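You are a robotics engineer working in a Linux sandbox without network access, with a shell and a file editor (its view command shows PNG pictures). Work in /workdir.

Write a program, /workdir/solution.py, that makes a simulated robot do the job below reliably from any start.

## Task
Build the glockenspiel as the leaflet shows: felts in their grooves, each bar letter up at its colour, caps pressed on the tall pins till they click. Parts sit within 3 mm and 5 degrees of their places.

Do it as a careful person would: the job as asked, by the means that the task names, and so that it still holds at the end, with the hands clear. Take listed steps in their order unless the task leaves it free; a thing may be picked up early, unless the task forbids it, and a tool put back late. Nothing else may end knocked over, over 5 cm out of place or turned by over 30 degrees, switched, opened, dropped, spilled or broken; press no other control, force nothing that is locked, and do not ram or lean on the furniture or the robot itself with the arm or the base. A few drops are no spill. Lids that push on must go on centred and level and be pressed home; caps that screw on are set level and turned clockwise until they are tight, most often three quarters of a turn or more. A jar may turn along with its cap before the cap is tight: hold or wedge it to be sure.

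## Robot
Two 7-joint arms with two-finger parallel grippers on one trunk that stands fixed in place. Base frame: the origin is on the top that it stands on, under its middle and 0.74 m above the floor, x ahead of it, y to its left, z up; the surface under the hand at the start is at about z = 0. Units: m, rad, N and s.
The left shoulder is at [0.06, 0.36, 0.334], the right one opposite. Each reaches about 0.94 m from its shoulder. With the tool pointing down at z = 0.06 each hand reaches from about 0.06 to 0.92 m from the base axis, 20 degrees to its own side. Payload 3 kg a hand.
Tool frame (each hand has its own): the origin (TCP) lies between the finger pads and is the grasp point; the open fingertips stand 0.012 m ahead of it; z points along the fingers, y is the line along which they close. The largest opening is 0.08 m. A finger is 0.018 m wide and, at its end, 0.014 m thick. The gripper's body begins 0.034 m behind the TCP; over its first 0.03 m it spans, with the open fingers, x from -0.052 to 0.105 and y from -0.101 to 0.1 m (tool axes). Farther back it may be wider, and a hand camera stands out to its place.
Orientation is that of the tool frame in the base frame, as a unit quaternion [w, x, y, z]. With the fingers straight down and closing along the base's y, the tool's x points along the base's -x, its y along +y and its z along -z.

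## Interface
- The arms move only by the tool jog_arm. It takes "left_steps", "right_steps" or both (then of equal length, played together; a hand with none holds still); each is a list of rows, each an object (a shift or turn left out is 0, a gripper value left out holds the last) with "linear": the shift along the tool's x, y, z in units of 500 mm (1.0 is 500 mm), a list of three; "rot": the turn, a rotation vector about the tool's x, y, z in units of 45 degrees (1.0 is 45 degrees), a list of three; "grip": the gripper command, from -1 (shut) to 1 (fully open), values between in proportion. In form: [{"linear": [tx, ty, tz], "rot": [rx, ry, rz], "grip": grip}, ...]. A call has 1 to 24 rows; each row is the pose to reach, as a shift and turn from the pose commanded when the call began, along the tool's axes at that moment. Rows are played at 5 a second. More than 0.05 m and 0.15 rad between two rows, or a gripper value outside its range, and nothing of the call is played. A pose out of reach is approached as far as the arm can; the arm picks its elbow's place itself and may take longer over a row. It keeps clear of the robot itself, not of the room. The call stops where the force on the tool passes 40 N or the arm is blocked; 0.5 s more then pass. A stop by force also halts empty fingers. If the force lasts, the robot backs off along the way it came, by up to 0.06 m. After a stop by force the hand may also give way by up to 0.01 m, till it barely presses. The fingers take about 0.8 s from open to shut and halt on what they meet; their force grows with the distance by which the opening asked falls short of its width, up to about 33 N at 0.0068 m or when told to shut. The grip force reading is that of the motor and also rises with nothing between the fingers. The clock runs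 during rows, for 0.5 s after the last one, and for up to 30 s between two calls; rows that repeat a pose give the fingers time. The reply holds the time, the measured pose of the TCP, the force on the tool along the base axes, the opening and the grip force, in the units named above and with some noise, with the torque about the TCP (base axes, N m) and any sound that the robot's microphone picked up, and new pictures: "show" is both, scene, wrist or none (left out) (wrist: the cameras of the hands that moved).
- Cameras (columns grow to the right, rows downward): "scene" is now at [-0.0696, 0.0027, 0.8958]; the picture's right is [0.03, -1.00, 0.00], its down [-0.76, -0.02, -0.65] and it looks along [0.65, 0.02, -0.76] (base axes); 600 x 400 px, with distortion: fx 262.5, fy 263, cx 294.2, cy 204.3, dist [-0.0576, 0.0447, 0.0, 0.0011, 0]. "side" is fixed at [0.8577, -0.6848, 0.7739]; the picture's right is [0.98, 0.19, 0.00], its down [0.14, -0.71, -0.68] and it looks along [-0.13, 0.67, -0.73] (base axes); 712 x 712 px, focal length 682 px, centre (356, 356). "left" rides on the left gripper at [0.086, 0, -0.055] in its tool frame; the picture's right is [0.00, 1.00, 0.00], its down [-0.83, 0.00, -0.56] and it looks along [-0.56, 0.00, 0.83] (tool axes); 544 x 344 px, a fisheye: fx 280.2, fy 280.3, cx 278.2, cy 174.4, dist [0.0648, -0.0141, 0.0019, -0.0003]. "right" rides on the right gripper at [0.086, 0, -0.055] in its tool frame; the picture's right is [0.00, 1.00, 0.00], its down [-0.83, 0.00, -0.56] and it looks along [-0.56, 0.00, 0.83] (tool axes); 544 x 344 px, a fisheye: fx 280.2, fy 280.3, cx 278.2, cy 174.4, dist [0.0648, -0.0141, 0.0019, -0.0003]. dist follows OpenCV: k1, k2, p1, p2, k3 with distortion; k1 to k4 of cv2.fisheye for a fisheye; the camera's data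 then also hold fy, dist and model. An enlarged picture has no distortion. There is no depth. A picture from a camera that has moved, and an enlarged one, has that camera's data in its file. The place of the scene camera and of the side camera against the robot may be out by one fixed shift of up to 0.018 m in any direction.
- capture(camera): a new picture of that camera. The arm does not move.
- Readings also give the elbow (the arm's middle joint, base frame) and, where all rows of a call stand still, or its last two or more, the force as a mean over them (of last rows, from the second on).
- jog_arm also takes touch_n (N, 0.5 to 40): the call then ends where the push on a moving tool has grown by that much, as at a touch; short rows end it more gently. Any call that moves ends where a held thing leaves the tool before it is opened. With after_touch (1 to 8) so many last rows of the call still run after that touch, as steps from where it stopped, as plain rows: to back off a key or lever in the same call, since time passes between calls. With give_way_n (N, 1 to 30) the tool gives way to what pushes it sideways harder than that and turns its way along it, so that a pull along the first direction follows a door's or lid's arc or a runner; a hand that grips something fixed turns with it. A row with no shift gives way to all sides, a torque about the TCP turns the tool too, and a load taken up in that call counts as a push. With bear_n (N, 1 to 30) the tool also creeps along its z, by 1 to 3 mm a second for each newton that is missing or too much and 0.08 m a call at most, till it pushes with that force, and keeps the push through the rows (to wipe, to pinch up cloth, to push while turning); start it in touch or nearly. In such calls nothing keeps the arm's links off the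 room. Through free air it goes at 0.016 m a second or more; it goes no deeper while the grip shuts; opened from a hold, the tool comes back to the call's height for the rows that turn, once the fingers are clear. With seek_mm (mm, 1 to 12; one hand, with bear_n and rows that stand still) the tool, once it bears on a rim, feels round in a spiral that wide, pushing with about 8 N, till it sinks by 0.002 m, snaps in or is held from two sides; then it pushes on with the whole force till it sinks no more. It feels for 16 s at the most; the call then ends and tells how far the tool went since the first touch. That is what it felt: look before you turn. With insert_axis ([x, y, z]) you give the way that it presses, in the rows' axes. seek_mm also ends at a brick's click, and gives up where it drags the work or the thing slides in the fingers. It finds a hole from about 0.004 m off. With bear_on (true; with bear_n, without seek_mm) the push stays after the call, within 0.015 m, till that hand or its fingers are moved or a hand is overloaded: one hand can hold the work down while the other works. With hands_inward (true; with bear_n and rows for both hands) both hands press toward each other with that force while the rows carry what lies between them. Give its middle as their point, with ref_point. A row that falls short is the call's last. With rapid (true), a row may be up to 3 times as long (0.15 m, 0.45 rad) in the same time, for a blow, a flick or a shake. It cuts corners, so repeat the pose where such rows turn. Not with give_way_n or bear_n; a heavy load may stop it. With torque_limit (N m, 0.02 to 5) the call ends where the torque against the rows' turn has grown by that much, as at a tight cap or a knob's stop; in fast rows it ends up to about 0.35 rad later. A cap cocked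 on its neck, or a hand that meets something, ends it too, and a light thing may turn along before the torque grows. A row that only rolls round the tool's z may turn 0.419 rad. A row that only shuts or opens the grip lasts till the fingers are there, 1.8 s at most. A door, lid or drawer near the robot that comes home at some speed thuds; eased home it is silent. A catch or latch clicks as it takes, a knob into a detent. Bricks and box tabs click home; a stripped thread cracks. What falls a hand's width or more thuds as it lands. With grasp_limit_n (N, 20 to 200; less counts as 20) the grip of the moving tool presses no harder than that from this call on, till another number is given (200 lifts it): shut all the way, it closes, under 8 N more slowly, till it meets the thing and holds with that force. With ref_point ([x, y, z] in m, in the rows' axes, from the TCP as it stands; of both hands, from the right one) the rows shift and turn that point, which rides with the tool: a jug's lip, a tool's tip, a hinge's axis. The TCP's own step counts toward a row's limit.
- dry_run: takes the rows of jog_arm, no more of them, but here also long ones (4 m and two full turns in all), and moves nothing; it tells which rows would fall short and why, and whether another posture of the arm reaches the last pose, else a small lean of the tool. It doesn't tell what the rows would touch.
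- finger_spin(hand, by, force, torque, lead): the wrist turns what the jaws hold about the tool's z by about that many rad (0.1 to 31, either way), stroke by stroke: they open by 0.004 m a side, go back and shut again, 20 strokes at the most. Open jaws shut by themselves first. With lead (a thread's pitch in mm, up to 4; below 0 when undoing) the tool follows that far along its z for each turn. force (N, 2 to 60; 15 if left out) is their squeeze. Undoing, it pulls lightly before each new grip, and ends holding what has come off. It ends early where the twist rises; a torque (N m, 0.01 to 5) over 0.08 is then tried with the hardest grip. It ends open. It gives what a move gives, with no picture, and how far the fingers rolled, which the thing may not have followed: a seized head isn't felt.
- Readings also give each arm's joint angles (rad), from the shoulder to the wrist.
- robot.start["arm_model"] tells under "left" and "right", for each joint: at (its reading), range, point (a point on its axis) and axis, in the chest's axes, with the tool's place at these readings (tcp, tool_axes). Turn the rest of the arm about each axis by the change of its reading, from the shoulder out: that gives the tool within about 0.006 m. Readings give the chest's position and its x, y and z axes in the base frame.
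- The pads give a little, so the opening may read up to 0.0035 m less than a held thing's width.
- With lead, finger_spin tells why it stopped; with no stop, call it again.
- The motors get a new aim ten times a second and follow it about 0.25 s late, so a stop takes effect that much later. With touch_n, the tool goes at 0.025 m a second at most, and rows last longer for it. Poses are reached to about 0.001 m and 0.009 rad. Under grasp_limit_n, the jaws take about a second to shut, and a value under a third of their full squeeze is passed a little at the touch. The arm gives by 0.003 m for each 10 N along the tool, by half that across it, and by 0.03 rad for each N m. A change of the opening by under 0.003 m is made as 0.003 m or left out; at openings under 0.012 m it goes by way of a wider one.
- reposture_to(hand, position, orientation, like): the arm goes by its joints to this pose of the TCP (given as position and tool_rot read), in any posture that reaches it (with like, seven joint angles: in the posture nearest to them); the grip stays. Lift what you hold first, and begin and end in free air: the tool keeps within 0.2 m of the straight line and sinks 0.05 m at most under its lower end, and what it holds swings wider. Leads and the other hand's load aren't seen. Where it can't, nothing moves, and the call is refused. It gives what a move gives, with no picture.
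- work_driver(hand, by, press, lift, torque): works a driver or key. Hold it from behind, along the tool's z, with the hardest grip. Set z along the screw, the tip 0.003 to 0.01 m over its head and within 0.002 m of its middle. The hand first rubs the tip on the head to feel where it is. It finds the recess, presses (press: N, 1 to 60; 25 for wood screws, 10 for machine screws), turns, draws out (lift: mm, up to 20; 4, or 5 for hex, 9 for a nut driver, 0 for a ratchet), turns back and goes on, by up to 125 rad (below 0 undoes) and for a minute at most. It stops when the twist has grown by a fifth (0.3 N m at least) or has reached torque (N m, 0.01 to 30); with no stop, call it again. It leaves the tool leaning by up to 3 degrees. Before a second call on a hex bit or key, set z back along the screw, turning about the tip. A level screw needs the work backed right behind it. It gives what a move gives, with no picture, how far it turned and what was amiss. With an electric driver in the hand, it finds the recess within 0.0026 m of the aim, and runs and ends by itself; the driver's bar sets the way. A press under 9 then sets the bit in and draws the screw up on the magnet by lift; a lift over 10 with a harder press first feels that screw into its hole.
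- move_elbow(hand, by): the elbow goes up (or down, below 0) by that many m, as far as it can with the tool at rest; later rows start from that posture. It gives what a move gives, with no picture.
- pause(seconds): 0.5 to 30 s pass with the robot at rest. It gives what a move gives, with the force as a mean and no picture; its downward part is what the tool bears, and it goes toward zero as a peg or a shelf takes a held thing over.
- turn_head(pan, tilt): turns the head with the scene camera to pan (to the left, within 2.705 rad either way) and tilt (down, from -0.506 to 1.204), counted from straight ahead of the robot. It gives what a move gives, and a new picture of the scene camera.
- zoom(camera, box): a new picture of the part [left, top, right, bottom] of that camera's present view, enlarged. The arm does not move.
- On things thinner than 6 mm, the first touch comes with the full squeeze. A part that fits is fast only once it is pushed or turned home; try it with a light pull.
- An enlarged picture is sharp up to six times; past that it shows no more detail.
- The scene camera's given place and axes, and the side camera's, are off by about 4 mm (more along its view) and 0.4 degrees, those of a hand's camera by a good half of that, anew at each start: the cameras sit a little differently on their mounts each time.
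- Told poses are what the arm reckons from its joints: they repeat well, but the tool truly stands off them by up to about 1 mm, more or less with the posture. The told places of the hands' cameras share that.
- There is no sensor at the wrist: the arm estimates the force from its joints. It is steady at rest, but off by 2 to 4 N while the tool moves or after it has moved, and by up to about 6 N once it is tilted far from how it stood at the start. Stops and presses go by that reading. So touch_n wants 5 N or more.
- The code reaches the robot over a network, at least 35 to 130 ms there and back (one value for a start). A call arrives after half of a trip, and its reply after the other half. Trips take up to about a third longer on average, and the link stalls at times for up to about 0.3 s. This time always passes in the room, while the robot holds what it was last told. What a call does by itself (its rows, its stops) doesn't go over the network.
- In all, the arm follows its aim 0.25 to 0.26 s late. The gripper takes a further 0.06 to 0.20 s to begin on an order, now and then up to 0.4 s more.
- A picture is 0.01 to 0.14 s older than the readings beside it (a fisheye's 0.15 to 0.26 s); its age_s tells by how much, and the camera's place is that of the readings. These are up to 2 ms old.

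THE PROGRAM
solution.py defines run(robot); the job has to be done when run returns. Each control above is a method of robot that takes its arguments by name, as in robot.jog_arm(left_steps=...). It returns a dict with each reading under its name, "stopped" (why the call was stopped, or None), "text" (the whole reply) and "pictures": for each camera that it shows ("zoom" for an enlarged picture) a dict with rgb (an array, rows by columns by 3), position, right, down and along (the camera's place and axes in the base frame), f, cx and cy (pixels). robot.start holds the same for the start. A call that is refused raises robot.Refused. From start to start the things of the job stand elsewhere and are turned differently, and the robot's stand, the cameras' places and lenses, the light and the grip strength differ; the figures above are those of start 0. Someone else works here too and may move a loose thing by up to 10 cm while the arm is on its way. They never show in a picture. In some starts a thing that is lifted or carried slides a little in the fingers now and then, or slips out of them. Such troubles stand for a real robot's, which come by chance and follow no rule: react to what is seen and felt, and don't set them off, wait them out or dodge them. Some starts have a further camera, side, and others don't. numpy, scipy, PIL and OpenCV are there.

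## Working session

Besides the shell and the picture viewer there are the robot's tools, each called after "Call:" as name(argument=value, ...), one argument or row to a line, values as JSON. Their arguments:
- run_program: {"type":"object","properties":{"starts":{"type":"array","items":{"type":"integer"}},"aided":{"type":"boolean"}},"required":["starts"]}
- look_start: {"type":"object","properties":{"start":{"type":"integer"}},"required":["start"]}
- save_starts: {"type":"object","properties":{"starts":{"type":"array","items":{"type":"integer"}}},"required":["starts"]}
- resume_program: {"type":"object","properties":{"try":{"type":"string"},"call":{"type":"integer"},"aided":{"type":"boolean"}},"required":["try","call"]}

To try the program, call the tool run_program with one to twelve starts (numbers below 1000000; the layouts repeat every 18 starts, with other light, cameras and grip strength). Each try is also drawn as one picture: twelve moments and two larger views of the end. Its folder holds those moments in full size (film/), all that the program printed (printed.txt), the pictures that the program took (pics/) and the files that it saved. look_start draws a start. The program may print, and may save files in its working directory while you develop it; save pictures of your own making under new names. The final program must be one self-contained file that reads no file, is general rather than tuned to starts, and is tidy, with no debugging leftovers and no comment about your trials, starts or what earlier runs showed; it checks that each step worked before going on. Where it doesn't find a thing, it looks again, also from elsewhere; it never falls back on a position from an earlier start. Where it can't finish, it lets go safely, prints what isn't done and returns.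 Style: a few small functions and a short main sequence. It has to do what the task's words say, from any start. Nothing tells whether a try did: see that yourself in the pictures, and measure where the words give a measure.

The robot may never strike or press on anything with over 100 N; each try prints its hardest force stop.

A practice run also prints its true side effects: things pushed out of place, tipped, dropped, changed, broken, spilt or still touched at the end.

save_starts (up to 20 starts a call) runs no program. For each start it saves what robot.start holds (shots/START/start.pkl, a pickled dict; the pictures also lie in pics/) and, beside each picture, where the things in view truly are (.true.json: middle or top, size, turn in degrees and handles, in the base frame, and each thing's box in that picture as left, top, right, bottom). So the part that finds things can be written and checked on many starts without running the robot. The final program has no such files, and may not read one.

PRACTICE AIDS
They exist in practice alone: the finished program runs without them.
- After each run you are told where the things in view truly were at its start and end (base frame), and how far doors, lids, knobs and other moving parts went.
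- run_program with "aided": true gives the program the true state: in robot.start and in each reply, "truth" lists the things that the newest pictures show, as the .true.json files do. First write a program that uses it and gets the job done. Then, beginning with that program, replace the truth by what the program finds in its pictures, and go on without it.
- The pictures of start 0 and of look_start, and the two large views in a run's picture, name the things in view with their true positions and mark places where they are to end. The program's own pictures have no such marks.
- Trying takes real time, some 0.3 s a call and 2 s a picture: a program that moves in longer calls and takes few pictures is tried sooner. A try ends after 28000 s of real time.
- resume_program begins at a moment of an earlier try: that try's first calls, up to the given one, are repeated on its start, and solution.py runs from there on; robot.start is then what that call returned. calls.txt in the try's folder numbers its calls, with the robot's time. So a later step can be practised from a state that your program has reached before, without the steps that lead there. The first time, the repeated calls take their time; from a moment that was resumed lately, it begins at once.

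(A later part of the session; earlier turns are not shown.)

```bash
cd /workdir && wc -l p1_base.py p2_find.py p3_job.py && cat p1_base.py
```

```text
  377 p1_base.py
  140 p2_find.py
  360 p3_job.py
  877 total
"""Builds the glockenspiel: two felts, eight bars from low C upward, then eight caps.

Poses are 4x4 matrices in the base frame. A hand's pose is its tool frame turned so that x is
ahead and z is up when the fingers point down; its camera then sits behind it, on the -x side.
A positive pitch raises the camera. Lengths are in metres, angles in degrees.
"""
import cv2
import numpy as np
from numpy.linalg import inv, norm
from scipy.spatial.transform import Rotation
import pickle, time  #D

# The kit. The frame's origin is the middle of its top; x points from the tall pins to the short
# ones and y from low C to high C. Felts and bars lie along their x, a cap's closed end is its +z.
TABLE_TOP, TRAY_TOP = -0.038, -0.026
TRAY, TABLE = (-0.112, 0.205, -0.400, 0.400), (-0.22, 0.245, -0.48, 0.48)
RAIL_HEIGHT, RACK_Y, RAIL_Y = 0.009, 0.29, 0.045
FRAME = (-0.0695, 0.0695, -0.164, 0.164)
NOTES = ("low C", "D", "E", "F", "G", "A", "B", "high C")
COLOURS = ((170, 35, 40), (215, 100, 40), (220, 175, 50), (60, 130, 65),
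           (60, 140, 135), (55, 75, 150), (115, 65, 145), (230, 115, 150))
WOOD, BLUE, STEEL, RED = (175, 115, 60), (85, 100, 130), (150, 135, 135), (130, 30, 35)
NOTE_Y = (np.arange(8) - 3.5) * 0.036
PIN_X = 0.048 - 0.002 * np.arange(8)
TALL_PIN, SHORT_PIN, PIN_RADIUS, DOT_RADIUS = 0.0325, 0.0254, 0.0019, 0.00765
GROOVE_X, GROOVE_SLANT, GROOVE_WALL = 0.0285, np.degrees(np.arctan(1 / 18)), 0.005
FELT = np.array([0.290, 0.010, 0.014])
BARS = [np.array([0.175 * 2 ** (-step / 24), 0.024, 0.006]) for step in (0, 2, 4, 5, 7, 9, 11, 12)]
STICKER_RADIUS, HOLE_RADIUS = 0.0095, 0.0029
CAP_RADIUS, CAP_HEIGHT = 0.007, 0.017

# The hand, in its own frame.
FLIP = np.diag([-1.0, 1, -1, 1])
FINGERTIP, FINGER_WIDTH, FINGER_THICKNESS = 0.012, 0.018, 0.014
WRIST, REACH, TRAVEL_HEIGHT = 0.21, 0.79, 0.062
CAMERA = np.array([[0, 0.8272, 0.5619, -0.086], [1, 0, 0, 0], [0, 0.5619, -0.8272, 0.055], [0, 0, 0, 1]])
NEAR_BOX, CAP_BOX = (122, 0, 422, 300), (198, 90, 358, 250)


class Stuck(Exception):
    """A step could not be done."""


class Missed(Exception):
    """An attempt went wrong and can be made again."""


# ---------------------------------------------------------------- geometry

def pose_at(xyz=(0, 0, 0), yaw=0, pitch=0, roll=0):
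    pose = np.eye(4)
    pose[:3, :3] = Rotation.from_euler("ZYX", [yaw, pitch, roll], degrees=True).as_matrix()
    pose[:3, 3] = xyz
    return pose


def angles(pose):
    return Rotation.from_matrix(pose[:3, :3]).as_euler("ZYX", degrees=True)


def heading(vector):
    return np.degrees(np.arctan2(vector[1], vector[0]))


def wrap(angle, period=360):
    return (angle + period / 2) % period - period / 2


def raised(pose, height):
    return pose_at((0, 0, height)) @ pose


def nudged(pose, change):
    """The pose after a shift and a rotation vector (rad) along its own axes."""
    step = np.eye(4)
    step[:3, :3] = cv2.Rodrigues(np.array(change[3:], float))[0]
    step[:3, 3] = change[:3]
    return pose @ step


def difference(a, b):
    """Shift and rotation vector (rad) that lead from a to b, along the axes of a."""
    step = inv(a) @ b
    return np.r_[step[:3, 3], Rotation.from_matrix(step[:3, :3]).as_rotvec()]


def place(pose, points):
    return np.asarray(points) @ pose[:3, :3].T + pose[:3, 3]


# ---------------------------------------------------------------- pictures

class View:
    """A picture of a hand's camera, with the camera's and the hand's pose."""

    def __init__(self, picture, mount, opening):
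        told = np.eye(4)
        u, _, vt = np.linalg.svd(np.array([picture[k] for k in ("right", "down", "along")]).T)
        told[:3, :3], told[:3, 3] = u @ vt, picture["position"]
        self.hand, self.camera, self.opening = told @ inv(CAMERA), told @ mount, opening
        self.focal = np.array([picture["f"], picture.get("fy", picture["f"])])
        self.centre = np.array([picture["cx"], picture["cy"]]) - 0.5
        self.fisheye = picture["dist"] if picture.get("model") == "fisheye" else None
        self.log = np.log(cv2.GaussianBlur(np.float32(picture["rgb"]), (0, 0), 0.7) + 6)

    def project(self, points, camera=None):
        p = place(inv(self.camera if camera is None else camera), points)
        if self.fisheye is None:
            return self.centre + self.focal * p[..., :2] / np.maximum(p[..., 2:], 1e-3)
        radius = norm(p[..., :2], axis=-1, keepdims=True) + 1e-12
        angle = np.arctan2(radius, p[..., 2:])
        bent = angle * np.polyval([*self.fisheye[::-1], 1], angle ** 2)
        return self.centre + self.focal * p[..., :2] * bent / radius

    def sample(self, pixels):
        return cv2.remap(self.log, np.float32(pixels), None, cv2.INTER_LINEAR, borderMode=cv2.BORDER_REPLICATE)

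    def sees(self, points, margin=2):
        """Which points are in the picture and not behind the fingers or the gripper's body."""
        pixels = self.project(points)
        seen = np.all((pixels > margin) & (pixels < np.array(self.log.shape[1::-1]) - margin - 1), axis=-1)
        eye, p = CAMERA[:3, 3], place(inv(self.hand), points)
        for x in (-FINGER_WIDTH / 2, 0, FINGER_WIDTH / 2):
            share = (x - eye[0]) / np.maximum(p[..., :1] - eye[0], 1e-6)
            _, y, z = np.moveaxis(eye + share * (p - eye), -1, 0)
            out = np.abs(y) - self.opening / 2
            finger = (z > -FINGERTIP - 0.001) & (out > -0.002) & (out < 0.018 + 0.5 * np.maximum(z, 0))
            seen &= ~((share[..., 0] < 1) & (finger | (z > 0.022)))
        return seen

    def from_above(self, middle, size, pixel):
        """The plane of a pose as a map of log colours (rows along x), and where that map is valid."""
        x, y = (np.arange(-(s / 2 // pixel), s / 2 // pixel + 1) * pixel for s in size)
        points = place(middle, np.stack(np.broadcast_arrays(x[:, None], y, 0), -1))
        return self.sample(self.project(points)), self.sees(points), points


# ---------------------------------------------------------------- outlines and their fit
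# An outline is a table with a row for each point on an edge: the point, the edge's direction
# (anticlockwise round the thing, as seen) and the log colour of the inside less that of the
# outside, or zeros where that is unknown.

def edge_rows(points, directions, contrast):
    contrast = np.array(contrast, float) / (norm(contrast) or 1)
    return np.hstack(np.broadcast_arrays(points, directions, contrast[None]))


def line(a, b, count, contrast=(0, 0, 0)):
    a, b = np.array(a, float), np.array(b, float)
    return edge_rows(a + (np.arange(count)[:, None] + 0.5) / count * (b - a), (b - a) / norm(b - a), contrast)


def circle(middle, radius, count, contrast=(0, 0, 0)):
    turn = np.arange(count) * 2 * np.pi / count
    out = np.stack([np.cos(turn), np.sin(turn), 0 * turn], 1)
    return edge_rows(middle + radius * out, np.cross([0, 0, 1], out), contrast)


def hue_step(inside, outside):
    step = np.log(np.array(inside, float) / outside)
    return step - step.mean()


def silhouette(corners, eye, spacing, contrast):
    """The outline of the convex body with these corners as it is seen from the eye."""
    ahead = -eye / norm(eye)
    right = np.cross(ahead, [0.01, 1, 0.02] if abs(ahead[1]) < 0.9 else [1, 0, 0])
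    rays = corners - eye
    flat = rays @ np.array([right, np.cross(right, ahead)]).T / np.maximum(rays @ ahead, 1e-3)[:, None]
    hull = corners[cv2.convexHull(np.float32(flat), returnPoints=False)[:, 0]]
    return np.vstack([line(a, b, max(1, round(norm(b - a) / spacing)), contrast)
                      for a, b in zip(hull, np.roll(hull, -1, 0))])


def top_outline(size, eye, spacing, contrast):
    """The edges of a box's top behind which the eye sees the background."""
    corners = np.array([(1, -1, 1), (1, 1, 1), (-1, 1, 1), (-1, -1, 1)]) * size / 2
    rows = [line(a, b, max(6, round(norm(b - a) / spacing)), contrast)
            for a, b in zip(corners, np.roll(corners, -1, 0)) if np.cross(b - a, eye - a)[2] > 0]
    return np.vstack(rows)


def frame_outline(eye, notes=range(8)):
    rows = [circle((0, NOTE_Y[i], 0), DOT_RADIUS, 24, hue_step(COLOURS[i], WOOD)) for i in notes]
    for i in notes:
        for x, height in ((-PIN_X[i], TALL_PIN), (PIN_X[i], SHORT_PIN)):
            rows.append(circle((x, NOTE_Y[i], height), 0.001, 6))
    _, x, _, y = FRAME
    corners = np.array([(x, -y, 0), (x, y, 0), (-x, y, 0), (-x, -y, 0)])
    for a, b in zip(corners, np.roll(corners, -1, 0)):
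        if np.cross(b - a, eye - a)[2] > 0:
            rows.append(line(0.8 * a + 0.2 * b, 0.2 * a + 0.8 * b, 16, hue_step(WOOD, BLUE)))
    return np.vstack(rows)


def felt_outline(eye, width=FELT[1]):
    return top_outline(np.array([FELT[0], width, FELT[2]]) - (0.001, 0.0003, 0.0006), eye, 0.004, (1, -1, 0))


def bar_outline(note):
    size = BARS[note]
    top = size[2] / 2
    marks = [circle((0, 0, top), STICKER_RADIUS, 24, hue_step(COLOURS[note], STEEL))]
    marks += [circle((side * PIN_X[note], 0, top), HOLE_RADIUS, 16) for side in (-1, 1)]
    return lambda eye: np.vstack(marks + [top_outline(size, eye, 0.005, (0, 0, 0))])


def cap_outline(eye):
    rings = ((CAP_RADIUS, -CAP_HEIGHT / 2), (CAP_RADIUS, 0.0055), (0.0048, CAP_HEIGHT / 2))
    corners = np.vstack([circle((0, 0, z), radius, 32)[:, :3] for radius, z in rings])
    return silhouette(corners, eye, 0.0012, (-1, -1, -1))


def find_edges(view, outline, pose, reach):
    """Looks across each visible point of the outline, up to reach (m) away, for the best edge."""
    rows = outline(place(inv(pose), view.camera[:3, 3]))
    rows = rows[view.sees(place(pose, rows[:, :3]))]
    if len(rows) == 0:
        return np.zeros((0, 3)), np.zeros((0, 2)), np.zeros((0, 2)), np.zeros(0), np.zeros(0)
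    points = place(pose, rows[:, :3])
    pixels = view.project(points)
    along = view.project(place(pose, rows[:, :3] + 1e-4 * rows[:, 3:6])) - pixels
    along /= norm(along, axis=1, keepdims=True) + 1e-12
    outward = along[:, ::-1] * (-1, 1)
    scale = view.focal[0] / norm(points - view.camera[:3, 3], axis=1)
    span = max(2.0, reach * np.median(scale))
    offsets = np.arange(-np.ceil(span) - 1, np.ceil(span) + 1.1, 0.5)
    probes = pixels[:, None] + offsets[:, None] * outward[:, None]
    profile = sum(view.sample(probes + k * along[:, None]) for k in (-1.5, 0, 1.5)) / 3
    steps = profile[:, :-2] - profile[:, 2:]
    known = rows[:, 6:].any(axis=1, keepdims=True)
    strength = np.where(known, np.einsum("nkc,nc->nk", steps, rows[:, 6:]), norm(steps, axis=2))
    best = (strength * (1 - 0.5 * (offsets[1:-1] / offsets[-1]) ** 2))[:, 1:-1].argmax(axis=1) + 1
    before, peak, after = (strength[np.arange(len(rows)), best + k] for k in (-1, 0, 1))
    shift = offsets[best + 1] + 0.5 * np.clip(0.5 * (before - after) / np.minimum(before - 2 * peak + after, -1e-6), -1, 1)
    return rows[:, :3], pixels + shift[:, None] * outward, outward, np.clip(peak / 0.08, 0, 1), scale


def fit(views, outline, pose, spread, reaches, mount_spread=(0,) * 6):
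    """Fits a pose, and if asked the camera's mount, to the edges in the views.

    spread is how far each of the pose's six values may be off (m, degrees). Returns the pose,
    the share of the outline that lies on edges, and the change of the mount.
    """
    spread = np.r_[spread, mount_spread] * np.tile([1, 1, 1, np.pi / 180, np.pi / 180, np.pi / 180], 2)
    free, change = np.flatnonzero(spread), np.zeros(12)
    cameras = [view.camera for view in views]

    def misses(change):
        return np.concatenate([
            np.sum((view.project(place(nudged(pose, change[:6]), points), nudged(camera, change[6:])) - pixels) * outward, 1) / scale
            for view, camera, (points, pixels, outward, _, scale) in zip(views, cameras, edges)])

    for reach in reaches:
        edges = [find_edges(view, outline, nudged(pose, change[:6]), reach) for view in views]
        trust = np.concatenate([found[3] for found in edges])
        if len(trust) < 10:
            return pose, 0.0, np.zeros(6)
        noise = max(reach / 4, 0.00015)
        for _ in range(3):
            miss = misses(change)
            slope = np.stack([misses(change + 1e-6 * np.eye(12)[k]) - miss for k in free], 1) / 1e-6 * spread[free]
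            weight = trust / (noise ** 2 + miss ** 2) / 4
            change[free] -= spread[free] * np.linalg.solve(
                slope.T @ (slope * weight[:, None]) + np.eye(len(free)),
                slope.T @ (weight * miss) + change[free] / spread[free])
        for view, camera in zip(views, cameras):
            view.camera = nudged(camera, change[6:])
    scale = np.concatenate([found[4] for found in edges])
    tolerance = np.maximum(0.0002, 0.7 / scale)
    return nudged(pose, change[:6]), np.mean(trust * np.exp(-0.5 * (misses(change) / tolerance) ** 2)), change[6:]


def best_fit(views, outline, starts, spread, reaches, keep=2):
    """The best pose and score of the fits from those starts that lie nearest to edges."""
    def support(pose):
        return np.mean(np.r_[0, find_edges(views[0], outline, pose, reaches[-1])[3]])

    starts = sorted(starts, key=support, reverse=True)[:keep] if len(starts) > keep else starts
    return max((fit(views, outline, start, spread, reaches)[:2] for start in starts), key=lambda pair: pair[1])


# ---------------------------------------------------------------- the arms

class Arm:
    """One arm with its camera. Its poses are in the coordinates that this camera sees."""

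    def __init__(self, robot, name):
        self.robot, self.name, self.side = robot, name, 1 if name == "left" else -1
        self.shoulder = np.array([0.06, 0.36 * self.side, 0.334])
        self.reading, self.bias, self.mount = robot.start, np.zeros(3), np.eye(4)
        self.frame, self.other, self.parked = None, None, False

    @property
    def pose(self):
        w, *xyz = self.reading[self.name + "_tool_rot"]
        tool = pose_at(self.reading[self.name + "_position"] + self.bias)
        tool[:3, :3] = Rotation.from_quat([*xyz, w]).as_matrix()
        return tool @ FLIP

    @property
    def opening(self):
        return self.reading[self.name + "_width"]

    def play(self, path, opening=None, **options):
        """Runs through the poses of a path. False if the motion was stopped on the way."""
        start = self.pose
        for first in range(0, len(path), 20):
            rows = []
            for pose in path[first:first + 20]:
                step = difference(start @ FLIP, pose @ FLIP)
                rows.append({"linear": list(step[:3] / 0.5), "rot": list(step[3:] / (np.pi / 4))})
                if opening is not None:
                    rows[-1]["grip"] = float(np.clip(opening / 0.04 - 1, -1, 1))
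            self.reading = self.robot.jog_arm(**{self.name + "_steps": rows}, **options)
            trace(self, path, opening, options)  #D
            if self.reading["stopped"]:
                return False
            start = pose
        return True

    def coordinates(self, pose):
        """Position, yaw, pitch and roll, with the yaw counted within the wrist's range."""
        yaw, pitch, roll = angles(pose)
        return np.r_[pose[:3, 3], wrap(yaw + 45 * self.side) - 45 * self.side, pitch, roll]

    def can_turn_to(self, pose):
        yaw = self.coordinates(pose)[3]
        return abs(yaw + 45 * self.side - heading(pose[:3, 3] - self.shoulder)) < 150

    def leaned(self, pose):
        """The pose, leaning toward the shoulder as far as it takes to reach it."""
        toward = heading(self.shoulder - pose[:3, 3])
        for lean in range(0, 31, 2):
            turn = pose_at(pose[:3, 3], toward)
            result = turn @ pose_at(pitch=lean) @ inv(turn) @ pose
            if norm(place(result, (0, 0, WRIST)) - self.shoulder) < REACH:
                break
        return result

    def go(self, *goals, opening=None, step=0.04, rest=0, **options):
        """Moves in straight lines through the goals and stays at the last for some rows."""
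        path = [self.pose]
        for goal in goals:
            a, b = self.coordinates(path[-1]), self.coordinates(goal)
            count = int(max(norm(b[:3] - a[:3]) / step, np.abs(b[3:] - a[3:]).sum() / 8)) + 1
            path += [pose_at(c[:3], *c[3:]) for c in np.linspace(a, b, count + 1)[1:]]
        return self.play(path[1:] + path[-1:] * rest, opening, **options)

    def travel(self, goal, opening=None, rest=3):
        """Goes up, across above the pins and down to the goal, with the other arm out of the way."""
        self.other.park()
        self.parked = False
        height = TRAVEL_HEIGHT + (-TABLE_TOP if self.frame is None else self.frame[2, 3])
        up, over = (raised(pose, max(0, height - pose[2, 3])) for pose in (self.pose, goal))
        risen = self.pose[2, 3] > height - 0.005 or self.go(up, step=0.025)
        if not (risen and self.go(over, over, goal, opening=opening, rest=rest)):
            raise Missed(f"the {self.name} arm stopped: {self.reading['stopped']}")

    def park(self):
        if not self.parked:
            self.go(raised(self.pose, max(0, 0.16 - self.pose[2, 3])), pose_at((0.5, 0.52 * self.side, 0.3)))
            self.parked = True

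    def grip(self, opening):
        self.play([self.pose] * 2, opening)

    def look(self, box=None):
        """Takes a picture, enlarged if a box is given. The arm has to be at rest."""
        if box is None:
            picture = self.robot.capture(camera=self.name)["pictures"][self.name]
        else:
            picture = self.robot.zoom(camera=self.name, box=[float(v) for v in box])["pictures"]["zoom"]
        view = View(picture, self.mount, self.opening)
        self.bias = view.hand[:3, 3] - self.reading[self.name + "_position"]
        keep(self, view, picture)  #D
        return view
```

```bash
cd /workdir && cat p2_find.py && cat dbg.py build.py show.py
```

```text
# ---------------------------------------------------------------- spotting things in a wide view

def chroma(log):
    return np.float32(log - log.mean(axis=-1, keepdims=True))


def grid(size, pixel):
    ticks = np.arange(-(size / 2 // pixel), size / 2 // pixel + 1) * pixel
    return np.meshgrid(ticks, ticks, indexing="ij")


def best_matches(image, model, yaws, points, count):
    """Where a model, turned by any of the yaws, correlates best with a map: (pose, score) pairs."""
    middle = ((len(model) - 1) / 2,) * 2
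    image, model = np.float32(np.atleast_3d(image)), np.float32(np.atleast_3d(model))
    scores = np.array([
        sum(cv2.filter2D(image[..., k], -1, cv2.warpAffine(model[..., k], turn, model.shape[:2]), borderType=0)
            for k in range(model.shape[2]))
        for turn in (cv2.getRotationMatrix2D(middle, float(yaw), 1) for yaw in yaws)])
    best = scores.max(axis=0)
    peaks = np.argwhere(best == cv2.dilate(best, np.ones((9, 9))))
    peaks = peaks[np.argsort(-best[tuple(peaks.T)])[:count]]
    return [(pose_at(points[r, c], yaws[scores[:, r, c].argmax()]), best[r, c]) for r, c in peaks]


def contrast_model(inside, outside):
    return inside / inside.sum() - outside / outside.sum()


def spot_frame(view):
    """The frame's rough pose: the best match of its wood, its dots and the blue round it."""
    log, seen, points = view.from_above(pose_at((0.6, 0, -TABLE_TOP)), (0.7, 0.9), 0.002)
    x, y = grid(0.42, 0.002)
    model = np.zeros(x.shape + (3,)) + BLUE
    model[within(FRAME, np.dstack([x, y]))] = WOOD
    for colour, at in zip(COLOURS, NOTE_Y):
        model[np.hypot(x, y - at) < DOT_RADIUS] = colour
    inside = within(FRAME, np.dstack([x, y]), 0.025)
    model, image = chroma(np.log(model)), chroma(log)
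    model = (model - model[inside].mean(axis=0)) * inside[..., None]
    image = (image - image[seen].mean(axis=0)) * seen[..., None]
    return best_matches(image, model, range(-60, 61, 3), points, 1)[0][0]


def work_map(view, frame, height, pixel, margin=-0.004):
    """The table round the frame from above, at a height over the tray, and where it is seen."""
    log, seen, points = view.from_above(frame @ pose_at((0, 0, TRAY_TOP + height)), (0.56, 1.04), pixel)
    eye, rays = place(inv(frame), view.camera[:3, 3]), place(inv(frame), points)
    on_table = eye + (rays - eye) * (eye[2] - TABLE_TOP) / (eye[2] - rays[..., 2:])
    return log, seen & within(TABLE, on_table, margin), points


def within(box, points, margin=0.0):
    return np.all((points[..., :2] > np.array(box[0:4:2]) - margin) & (points[..., :2] < np.array(box[1:4:2]) + margin), -1)


def ground(frame, points):
    """The height of the table, the tray, its rails or the frame under the points."""
    local = place(inv(frame), points)
    rails = (np.abs(np.abs(np.abs(local[..., 1]) - RACK_Y) - RAIL_Y) < 0.005) & (np.abs(local[..., 0] - 0.008) < 0.105)
    levels = ((within(FRAME, local), 0), (rails, TRAY_TOP + RAIL_HEIGHT), (within(TRAY, local), TRAY_TOP))
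    return frame[2, 3] + np.select(*zip(*levels), TABLE_TOP)


def along_ray(view, pose, height):
    """The pose, slid along the camera's line of sight to a height."""
    ray = pose[:3, 3] - view.camera[:3, 3]
    return pose_at(ray * (height - pose[2, 3]) / ray[2]) @ pose


def onto_frame(view, frame, pose, rise):
    """The pose as it would be at this rise over the frame if it is seen against the frame."""
    lifted = along_ray(view, pose, frame[2, 3] + rise)
    return lifted if within(FRAME, place(inv(frame), lifted[:3, 3])) else pose


def spot_felts(view, frame):
    """Poses of long red strips, the clearest first."""
    log, seen, points = work_map(view, frame, FELT[2] / 2, 0.002)
    redness = np.clip(log @ (1, -2, 1), 0.1, 0.6) * seen
    x, y = np.abs(grid(0.34, 0.002))
    inside = (x < FELT[0] / 2) & (y < FELT[1] / 2)
    model = contrast_model(inside, (x < FELT[0] / 2 + 0.02) & (y < 0.018) & ~inside)
    found = []
    for pose, match in best_matches(redness, model, np.arange(0, 180, 2), points, 12):
        if match > 0.16:
            pose, score, _ = fit([view], felt_outline, onto_frame(view, frame, pose, FELT[2] / 2),
                                 (0.01, 0.005, 0.001, 0, 0, 2), (0.015, 0.01, 0.005, 0.003, 0.002))
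            mark([view], 'felt', pose, score); say('  match', float(match))  #D
            if score > 0.5 and all(norm(pose[:3, 3] - other[:3, 3]) > 0.008 for other in found):
                found.append(pose)
    return found


def spot_bars(view, frame, note):
    """Poses of grey strips that fit this note's bar, the best first."""
    log, seen, points = work_map(view, frame, RAIL_HEIGHT + BARS[note][2] / 2, 0.002)
    greyness = np.clip(1.8 - np.abs(log @ (1, 0, -1) - 0.11) / 0.15, 0, 1) * seen
    x, y = np.abs(grid(0.22, 0.002))
    inside = (x < BARS[note][0] / 2) & (y < BARS[note][1] / 2)
    around = (x < BARS[note][0] / 2 + 0.02) & (y < BARS[note][1] / 2 + 0.008) & ~inside
    sticker = np.hypot(x, y) < STICKER_RADIUS
    found = []
    for pose, match in best_matches(greyness, contrast_model(inside & ~sticker, around), np.arange(0, 180, 5), points, 14):
        if match > 0.2:
            pose, score, _ = fit([view], bar_outline(note), onto_frame(view, frame, pose, FELT[2] + BARS[note][2] / 2),
                                 (0.01, 0.004, 0.004, 0, 0, 3), (0.01, 0.006, 0.003, 0.002))
            found.append((score * hue_match(view, pose, note), pose))
            mark([view], f'bar{note}', pose, found[-1][0])  #D
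    return [pose for score, pose in sorted(found, key=lambda pair: -pair[0]) if score > 0.3]


def hue_match(view, bar, note):
    """From 0 to 1: how well the middle of a bar shows the hue of a note's sticker."""
    log, _, _ = view.from_above(bar @ pose_at((0, 0, BARS[note][2] / 2)), (0.04, 0.04), 0.001)
    x, y = grid(0.04, 0.001)
    radius = np.hypot(x, y)
    step = chroma(log[radius < 0.008].mean(axis=0) - log[(radius > 0.012) & (abs(y) < 0.008)].mean(axis=0))
    hue = hue_step(COLOURS[note], STEEL)
    return max(0.0, step @ hue / norm(hue) / max(norm(step), 0.08))


def spot_caps(view, frame):
    """Poses of small dark things off the frame's brackets, the clearest first."""
    log, seen, points = work_map(view, frame, CAP_RADIUS / 2, 0.001, margin=0.02)
    light = log.max(axis=-1)
    darkness = np.clip((np.median(light[seen]) - light - 0.5) / 0.4, 0, 1)
    radius = np.hypot(*grid(0.04, 0.001))
    model = contrast_model(radius < 0.006, (radius > 0.012) & (radius < 0.018))
    found = []
    for pose, match in best_matches(darkness, model, [0], points, 40):
        local = place(inv(frame), pose[:3, 3])
        if match > 0.3 and within(TABLE, local, 0.01) and not within(FRAME, local, 0.018) and view.sees(pose[:3, 3]):
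            starts = [pose @ pose_at(yaw=yaw, pitch=90) for yaw in range(0, 180, 30)] + [pose]
            pose, score = best_fit([view], cap_outline, starts, (0.002,) * 3 + (15,) * 3, (0.004, 0.003, 0.002))
            found.append((score * match, pose))
            mark([view], 'cap', pose, score * match)  #D
    return [pose for score, pose in sorted(found, key=lambda pair: -pair[0]) if score > 0.2]


# ---- debugging aids
LOG = []
NOTE = []
CALLS = [0]
def fmt(T):
    return f"({T[0,3]*1000:.1f} {T[1,3]*1000:.1f} {T[2,3]*1000:.1f} | {' '.join(f'{a:.2f}' for a in angles(T))})"
def fd(d):
    return '[' + ' '.join(f'{v*1000:.2f}' for v in d[:3]) + ' | ' + ' '.join(f'{np.degrees(v):.2f}' for v in d[3:]) + ']'
def say(*a):
    s = ' '.join(fmt(x) if isinstance(x, np.ndarray) and x.shape == (4, 4) else (f'{x:.4g}' if isinstance(x, float) else str(x)) for x in a)
    NOTE.append(s)
def trace(arm, path, opening, options):
    r = arm.reading
    extra = [l for l in r['text'].split('\n') if not l.startswith(('left', 'right', 'chest', 'head', 'time_s'))]
    say('   .', r['time_s'], arm.name[0], arm.pose, 'err', fd(difference(path[-1], arm.pose)), 'w', r[arm.name + '_width'], 'F', r[arm.name + '_ft_force'], options or '', '!! ' + ' / '.join(extra) if extra else '')
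def keep(arm, view, picture):
    view.number = len(LOG)
    LOG.append(dict(arm=arm.name, pic={k: v for k, v in picture.items() if k != 'rgb'}, mount=arm.mount.copy(), opening=arm.opening, frame=arm.frame, time=arm.reading['time_s'], fits=[]))
    say('   view', view.number, arm.name)
def mark(views, name, pose, score):
    for v in views:
        if hasattr(v, 'number') and v.number < len(LOG): LOG[v.number]['fits'].append((name, pose, score))
    say(' fit', name, [getattr(v, 'number', -1) for v in views], pose, f'{score:.2f}')
def dump():
    pickle.dump(LOG, open('log.pkl', 'wb'))
    open('trace.txt', 'w').write('\n'.join(NOTE) + '\n')
import sys,re
final=len(sys.argv)>1 and sys.argv[1]=='final'
last=sys.argv[1] if len(sys.argv)>1 and not final else None
parts=['p1_base.py']+([] if final else ['dbg.py'])+['p2_find.py','p3_job.py']+([last] if last else [])
import os
s=''.join(open(p).read() for p in parts if os.path.exists(p))
if final:
    s=''.join(l for l in s.splitlines(True) if not l.rstrip().endswith('#D'))
else:
    s+='''

_run = run
def run(robot):
    try:
        _run(robot)
    finally:
        dump()
'''
open('solution.py','w').write(s); compile(s,'solution.py','exec'); print(len(s.splitlines()),'lines')
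# usage: show.py run cols scale n1 n2 ... (n with suffix r = raw, no overlay)
import sys,glob,pickle,os
from PIL import Image
exec(open('/workdir/p1_base.py').read()+open('/workdir/dbg.py').read()+open('/workdir/p2_find.py').read())
def load(run):
    d=glob.glob(f'/workdir/runs/{int(run):03d}_*')[0]
    L=pickle.load(open(d+'/log.pkl','rb'))
    fs=sorted((f for f in glob.glob(d+'/pics/*.png') if not os.path.basename(f).startswith('000_')),key=lambda f:int(os.path.basename(f).split('_')[0]))
    assert len(fs)==len(L),(len(fs),len(L))
    def view(n):
        l=L[n]; pic=dict(l['pic'],rgb=np.array(Image.open(fs[n]).convert('RGB')))
        v=View(pic,l['mount'],l['opening']); v.rgb=pic['rgb']; v.info=l; v.number=10**6
        return v
    return L,view
def outline_of(name):
    return {'frame':frame_outline,'felt':felt_outline,'cap':cap_outline}.get(name) or bar_outline(int(name[3]))
def draw(v,fits,sc,gamma=0.7,text=''):
    im=cv2.resize((255*(v.rgb/255)**gamma).astype(np.uint8),None,fx=sc,fy=sc,interpolation=cv2.INTER_AREA if sc<1 else cv2.INTER_CUBIC)
    for name,pose,score in fits:
        rows=outline_of(name)(place(inv(pose),v.camera[:3,3])); P=place(pose,rows[:,:3]); P=P[v.sees(P)]
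        for u in (v.project(P)+0.5)*sc-0.5: cv2.circle(im,(int(u[0]*16),int(u[1]*16)),10,(0,255,0) if name!='frame' else (0,255,255),-1,cv2.LINE_AA,4)
        text+=f' {name}:{score:.2f}'
    cv2.putText(im,text,(2,14),0,0.45,(255,255,0),1)
    return im
def montage(ims,cols,out='/workdir/tmp/m1.png'):
    w=max(i.shape[1] for i in ims);h=max(i.shape[0] for i in ims)
    W=np.zeros((h*((len(ims)+cols-1)//cols),w*cols,3),np.uint8)
    for k,i in enumerate(ims): W[k//cols*h:k//cols*h+i.shape[0],k%cols*w:k%cols*w+i.shape[1]]=i
    Image.fromarray(W).save(out)
if __name__=='__main__':
    L,view=load(sys.argv[1]); ims=[]
    for a in sys.argv[4:]:
        v=view(int(a.rstrip('r'))); ims.append(draw(v,[] if a.endswith('r') else v.info['fits'],float(sys.argv[3]),text=a))
    montage(ims,int(sys.argv[2]))
```

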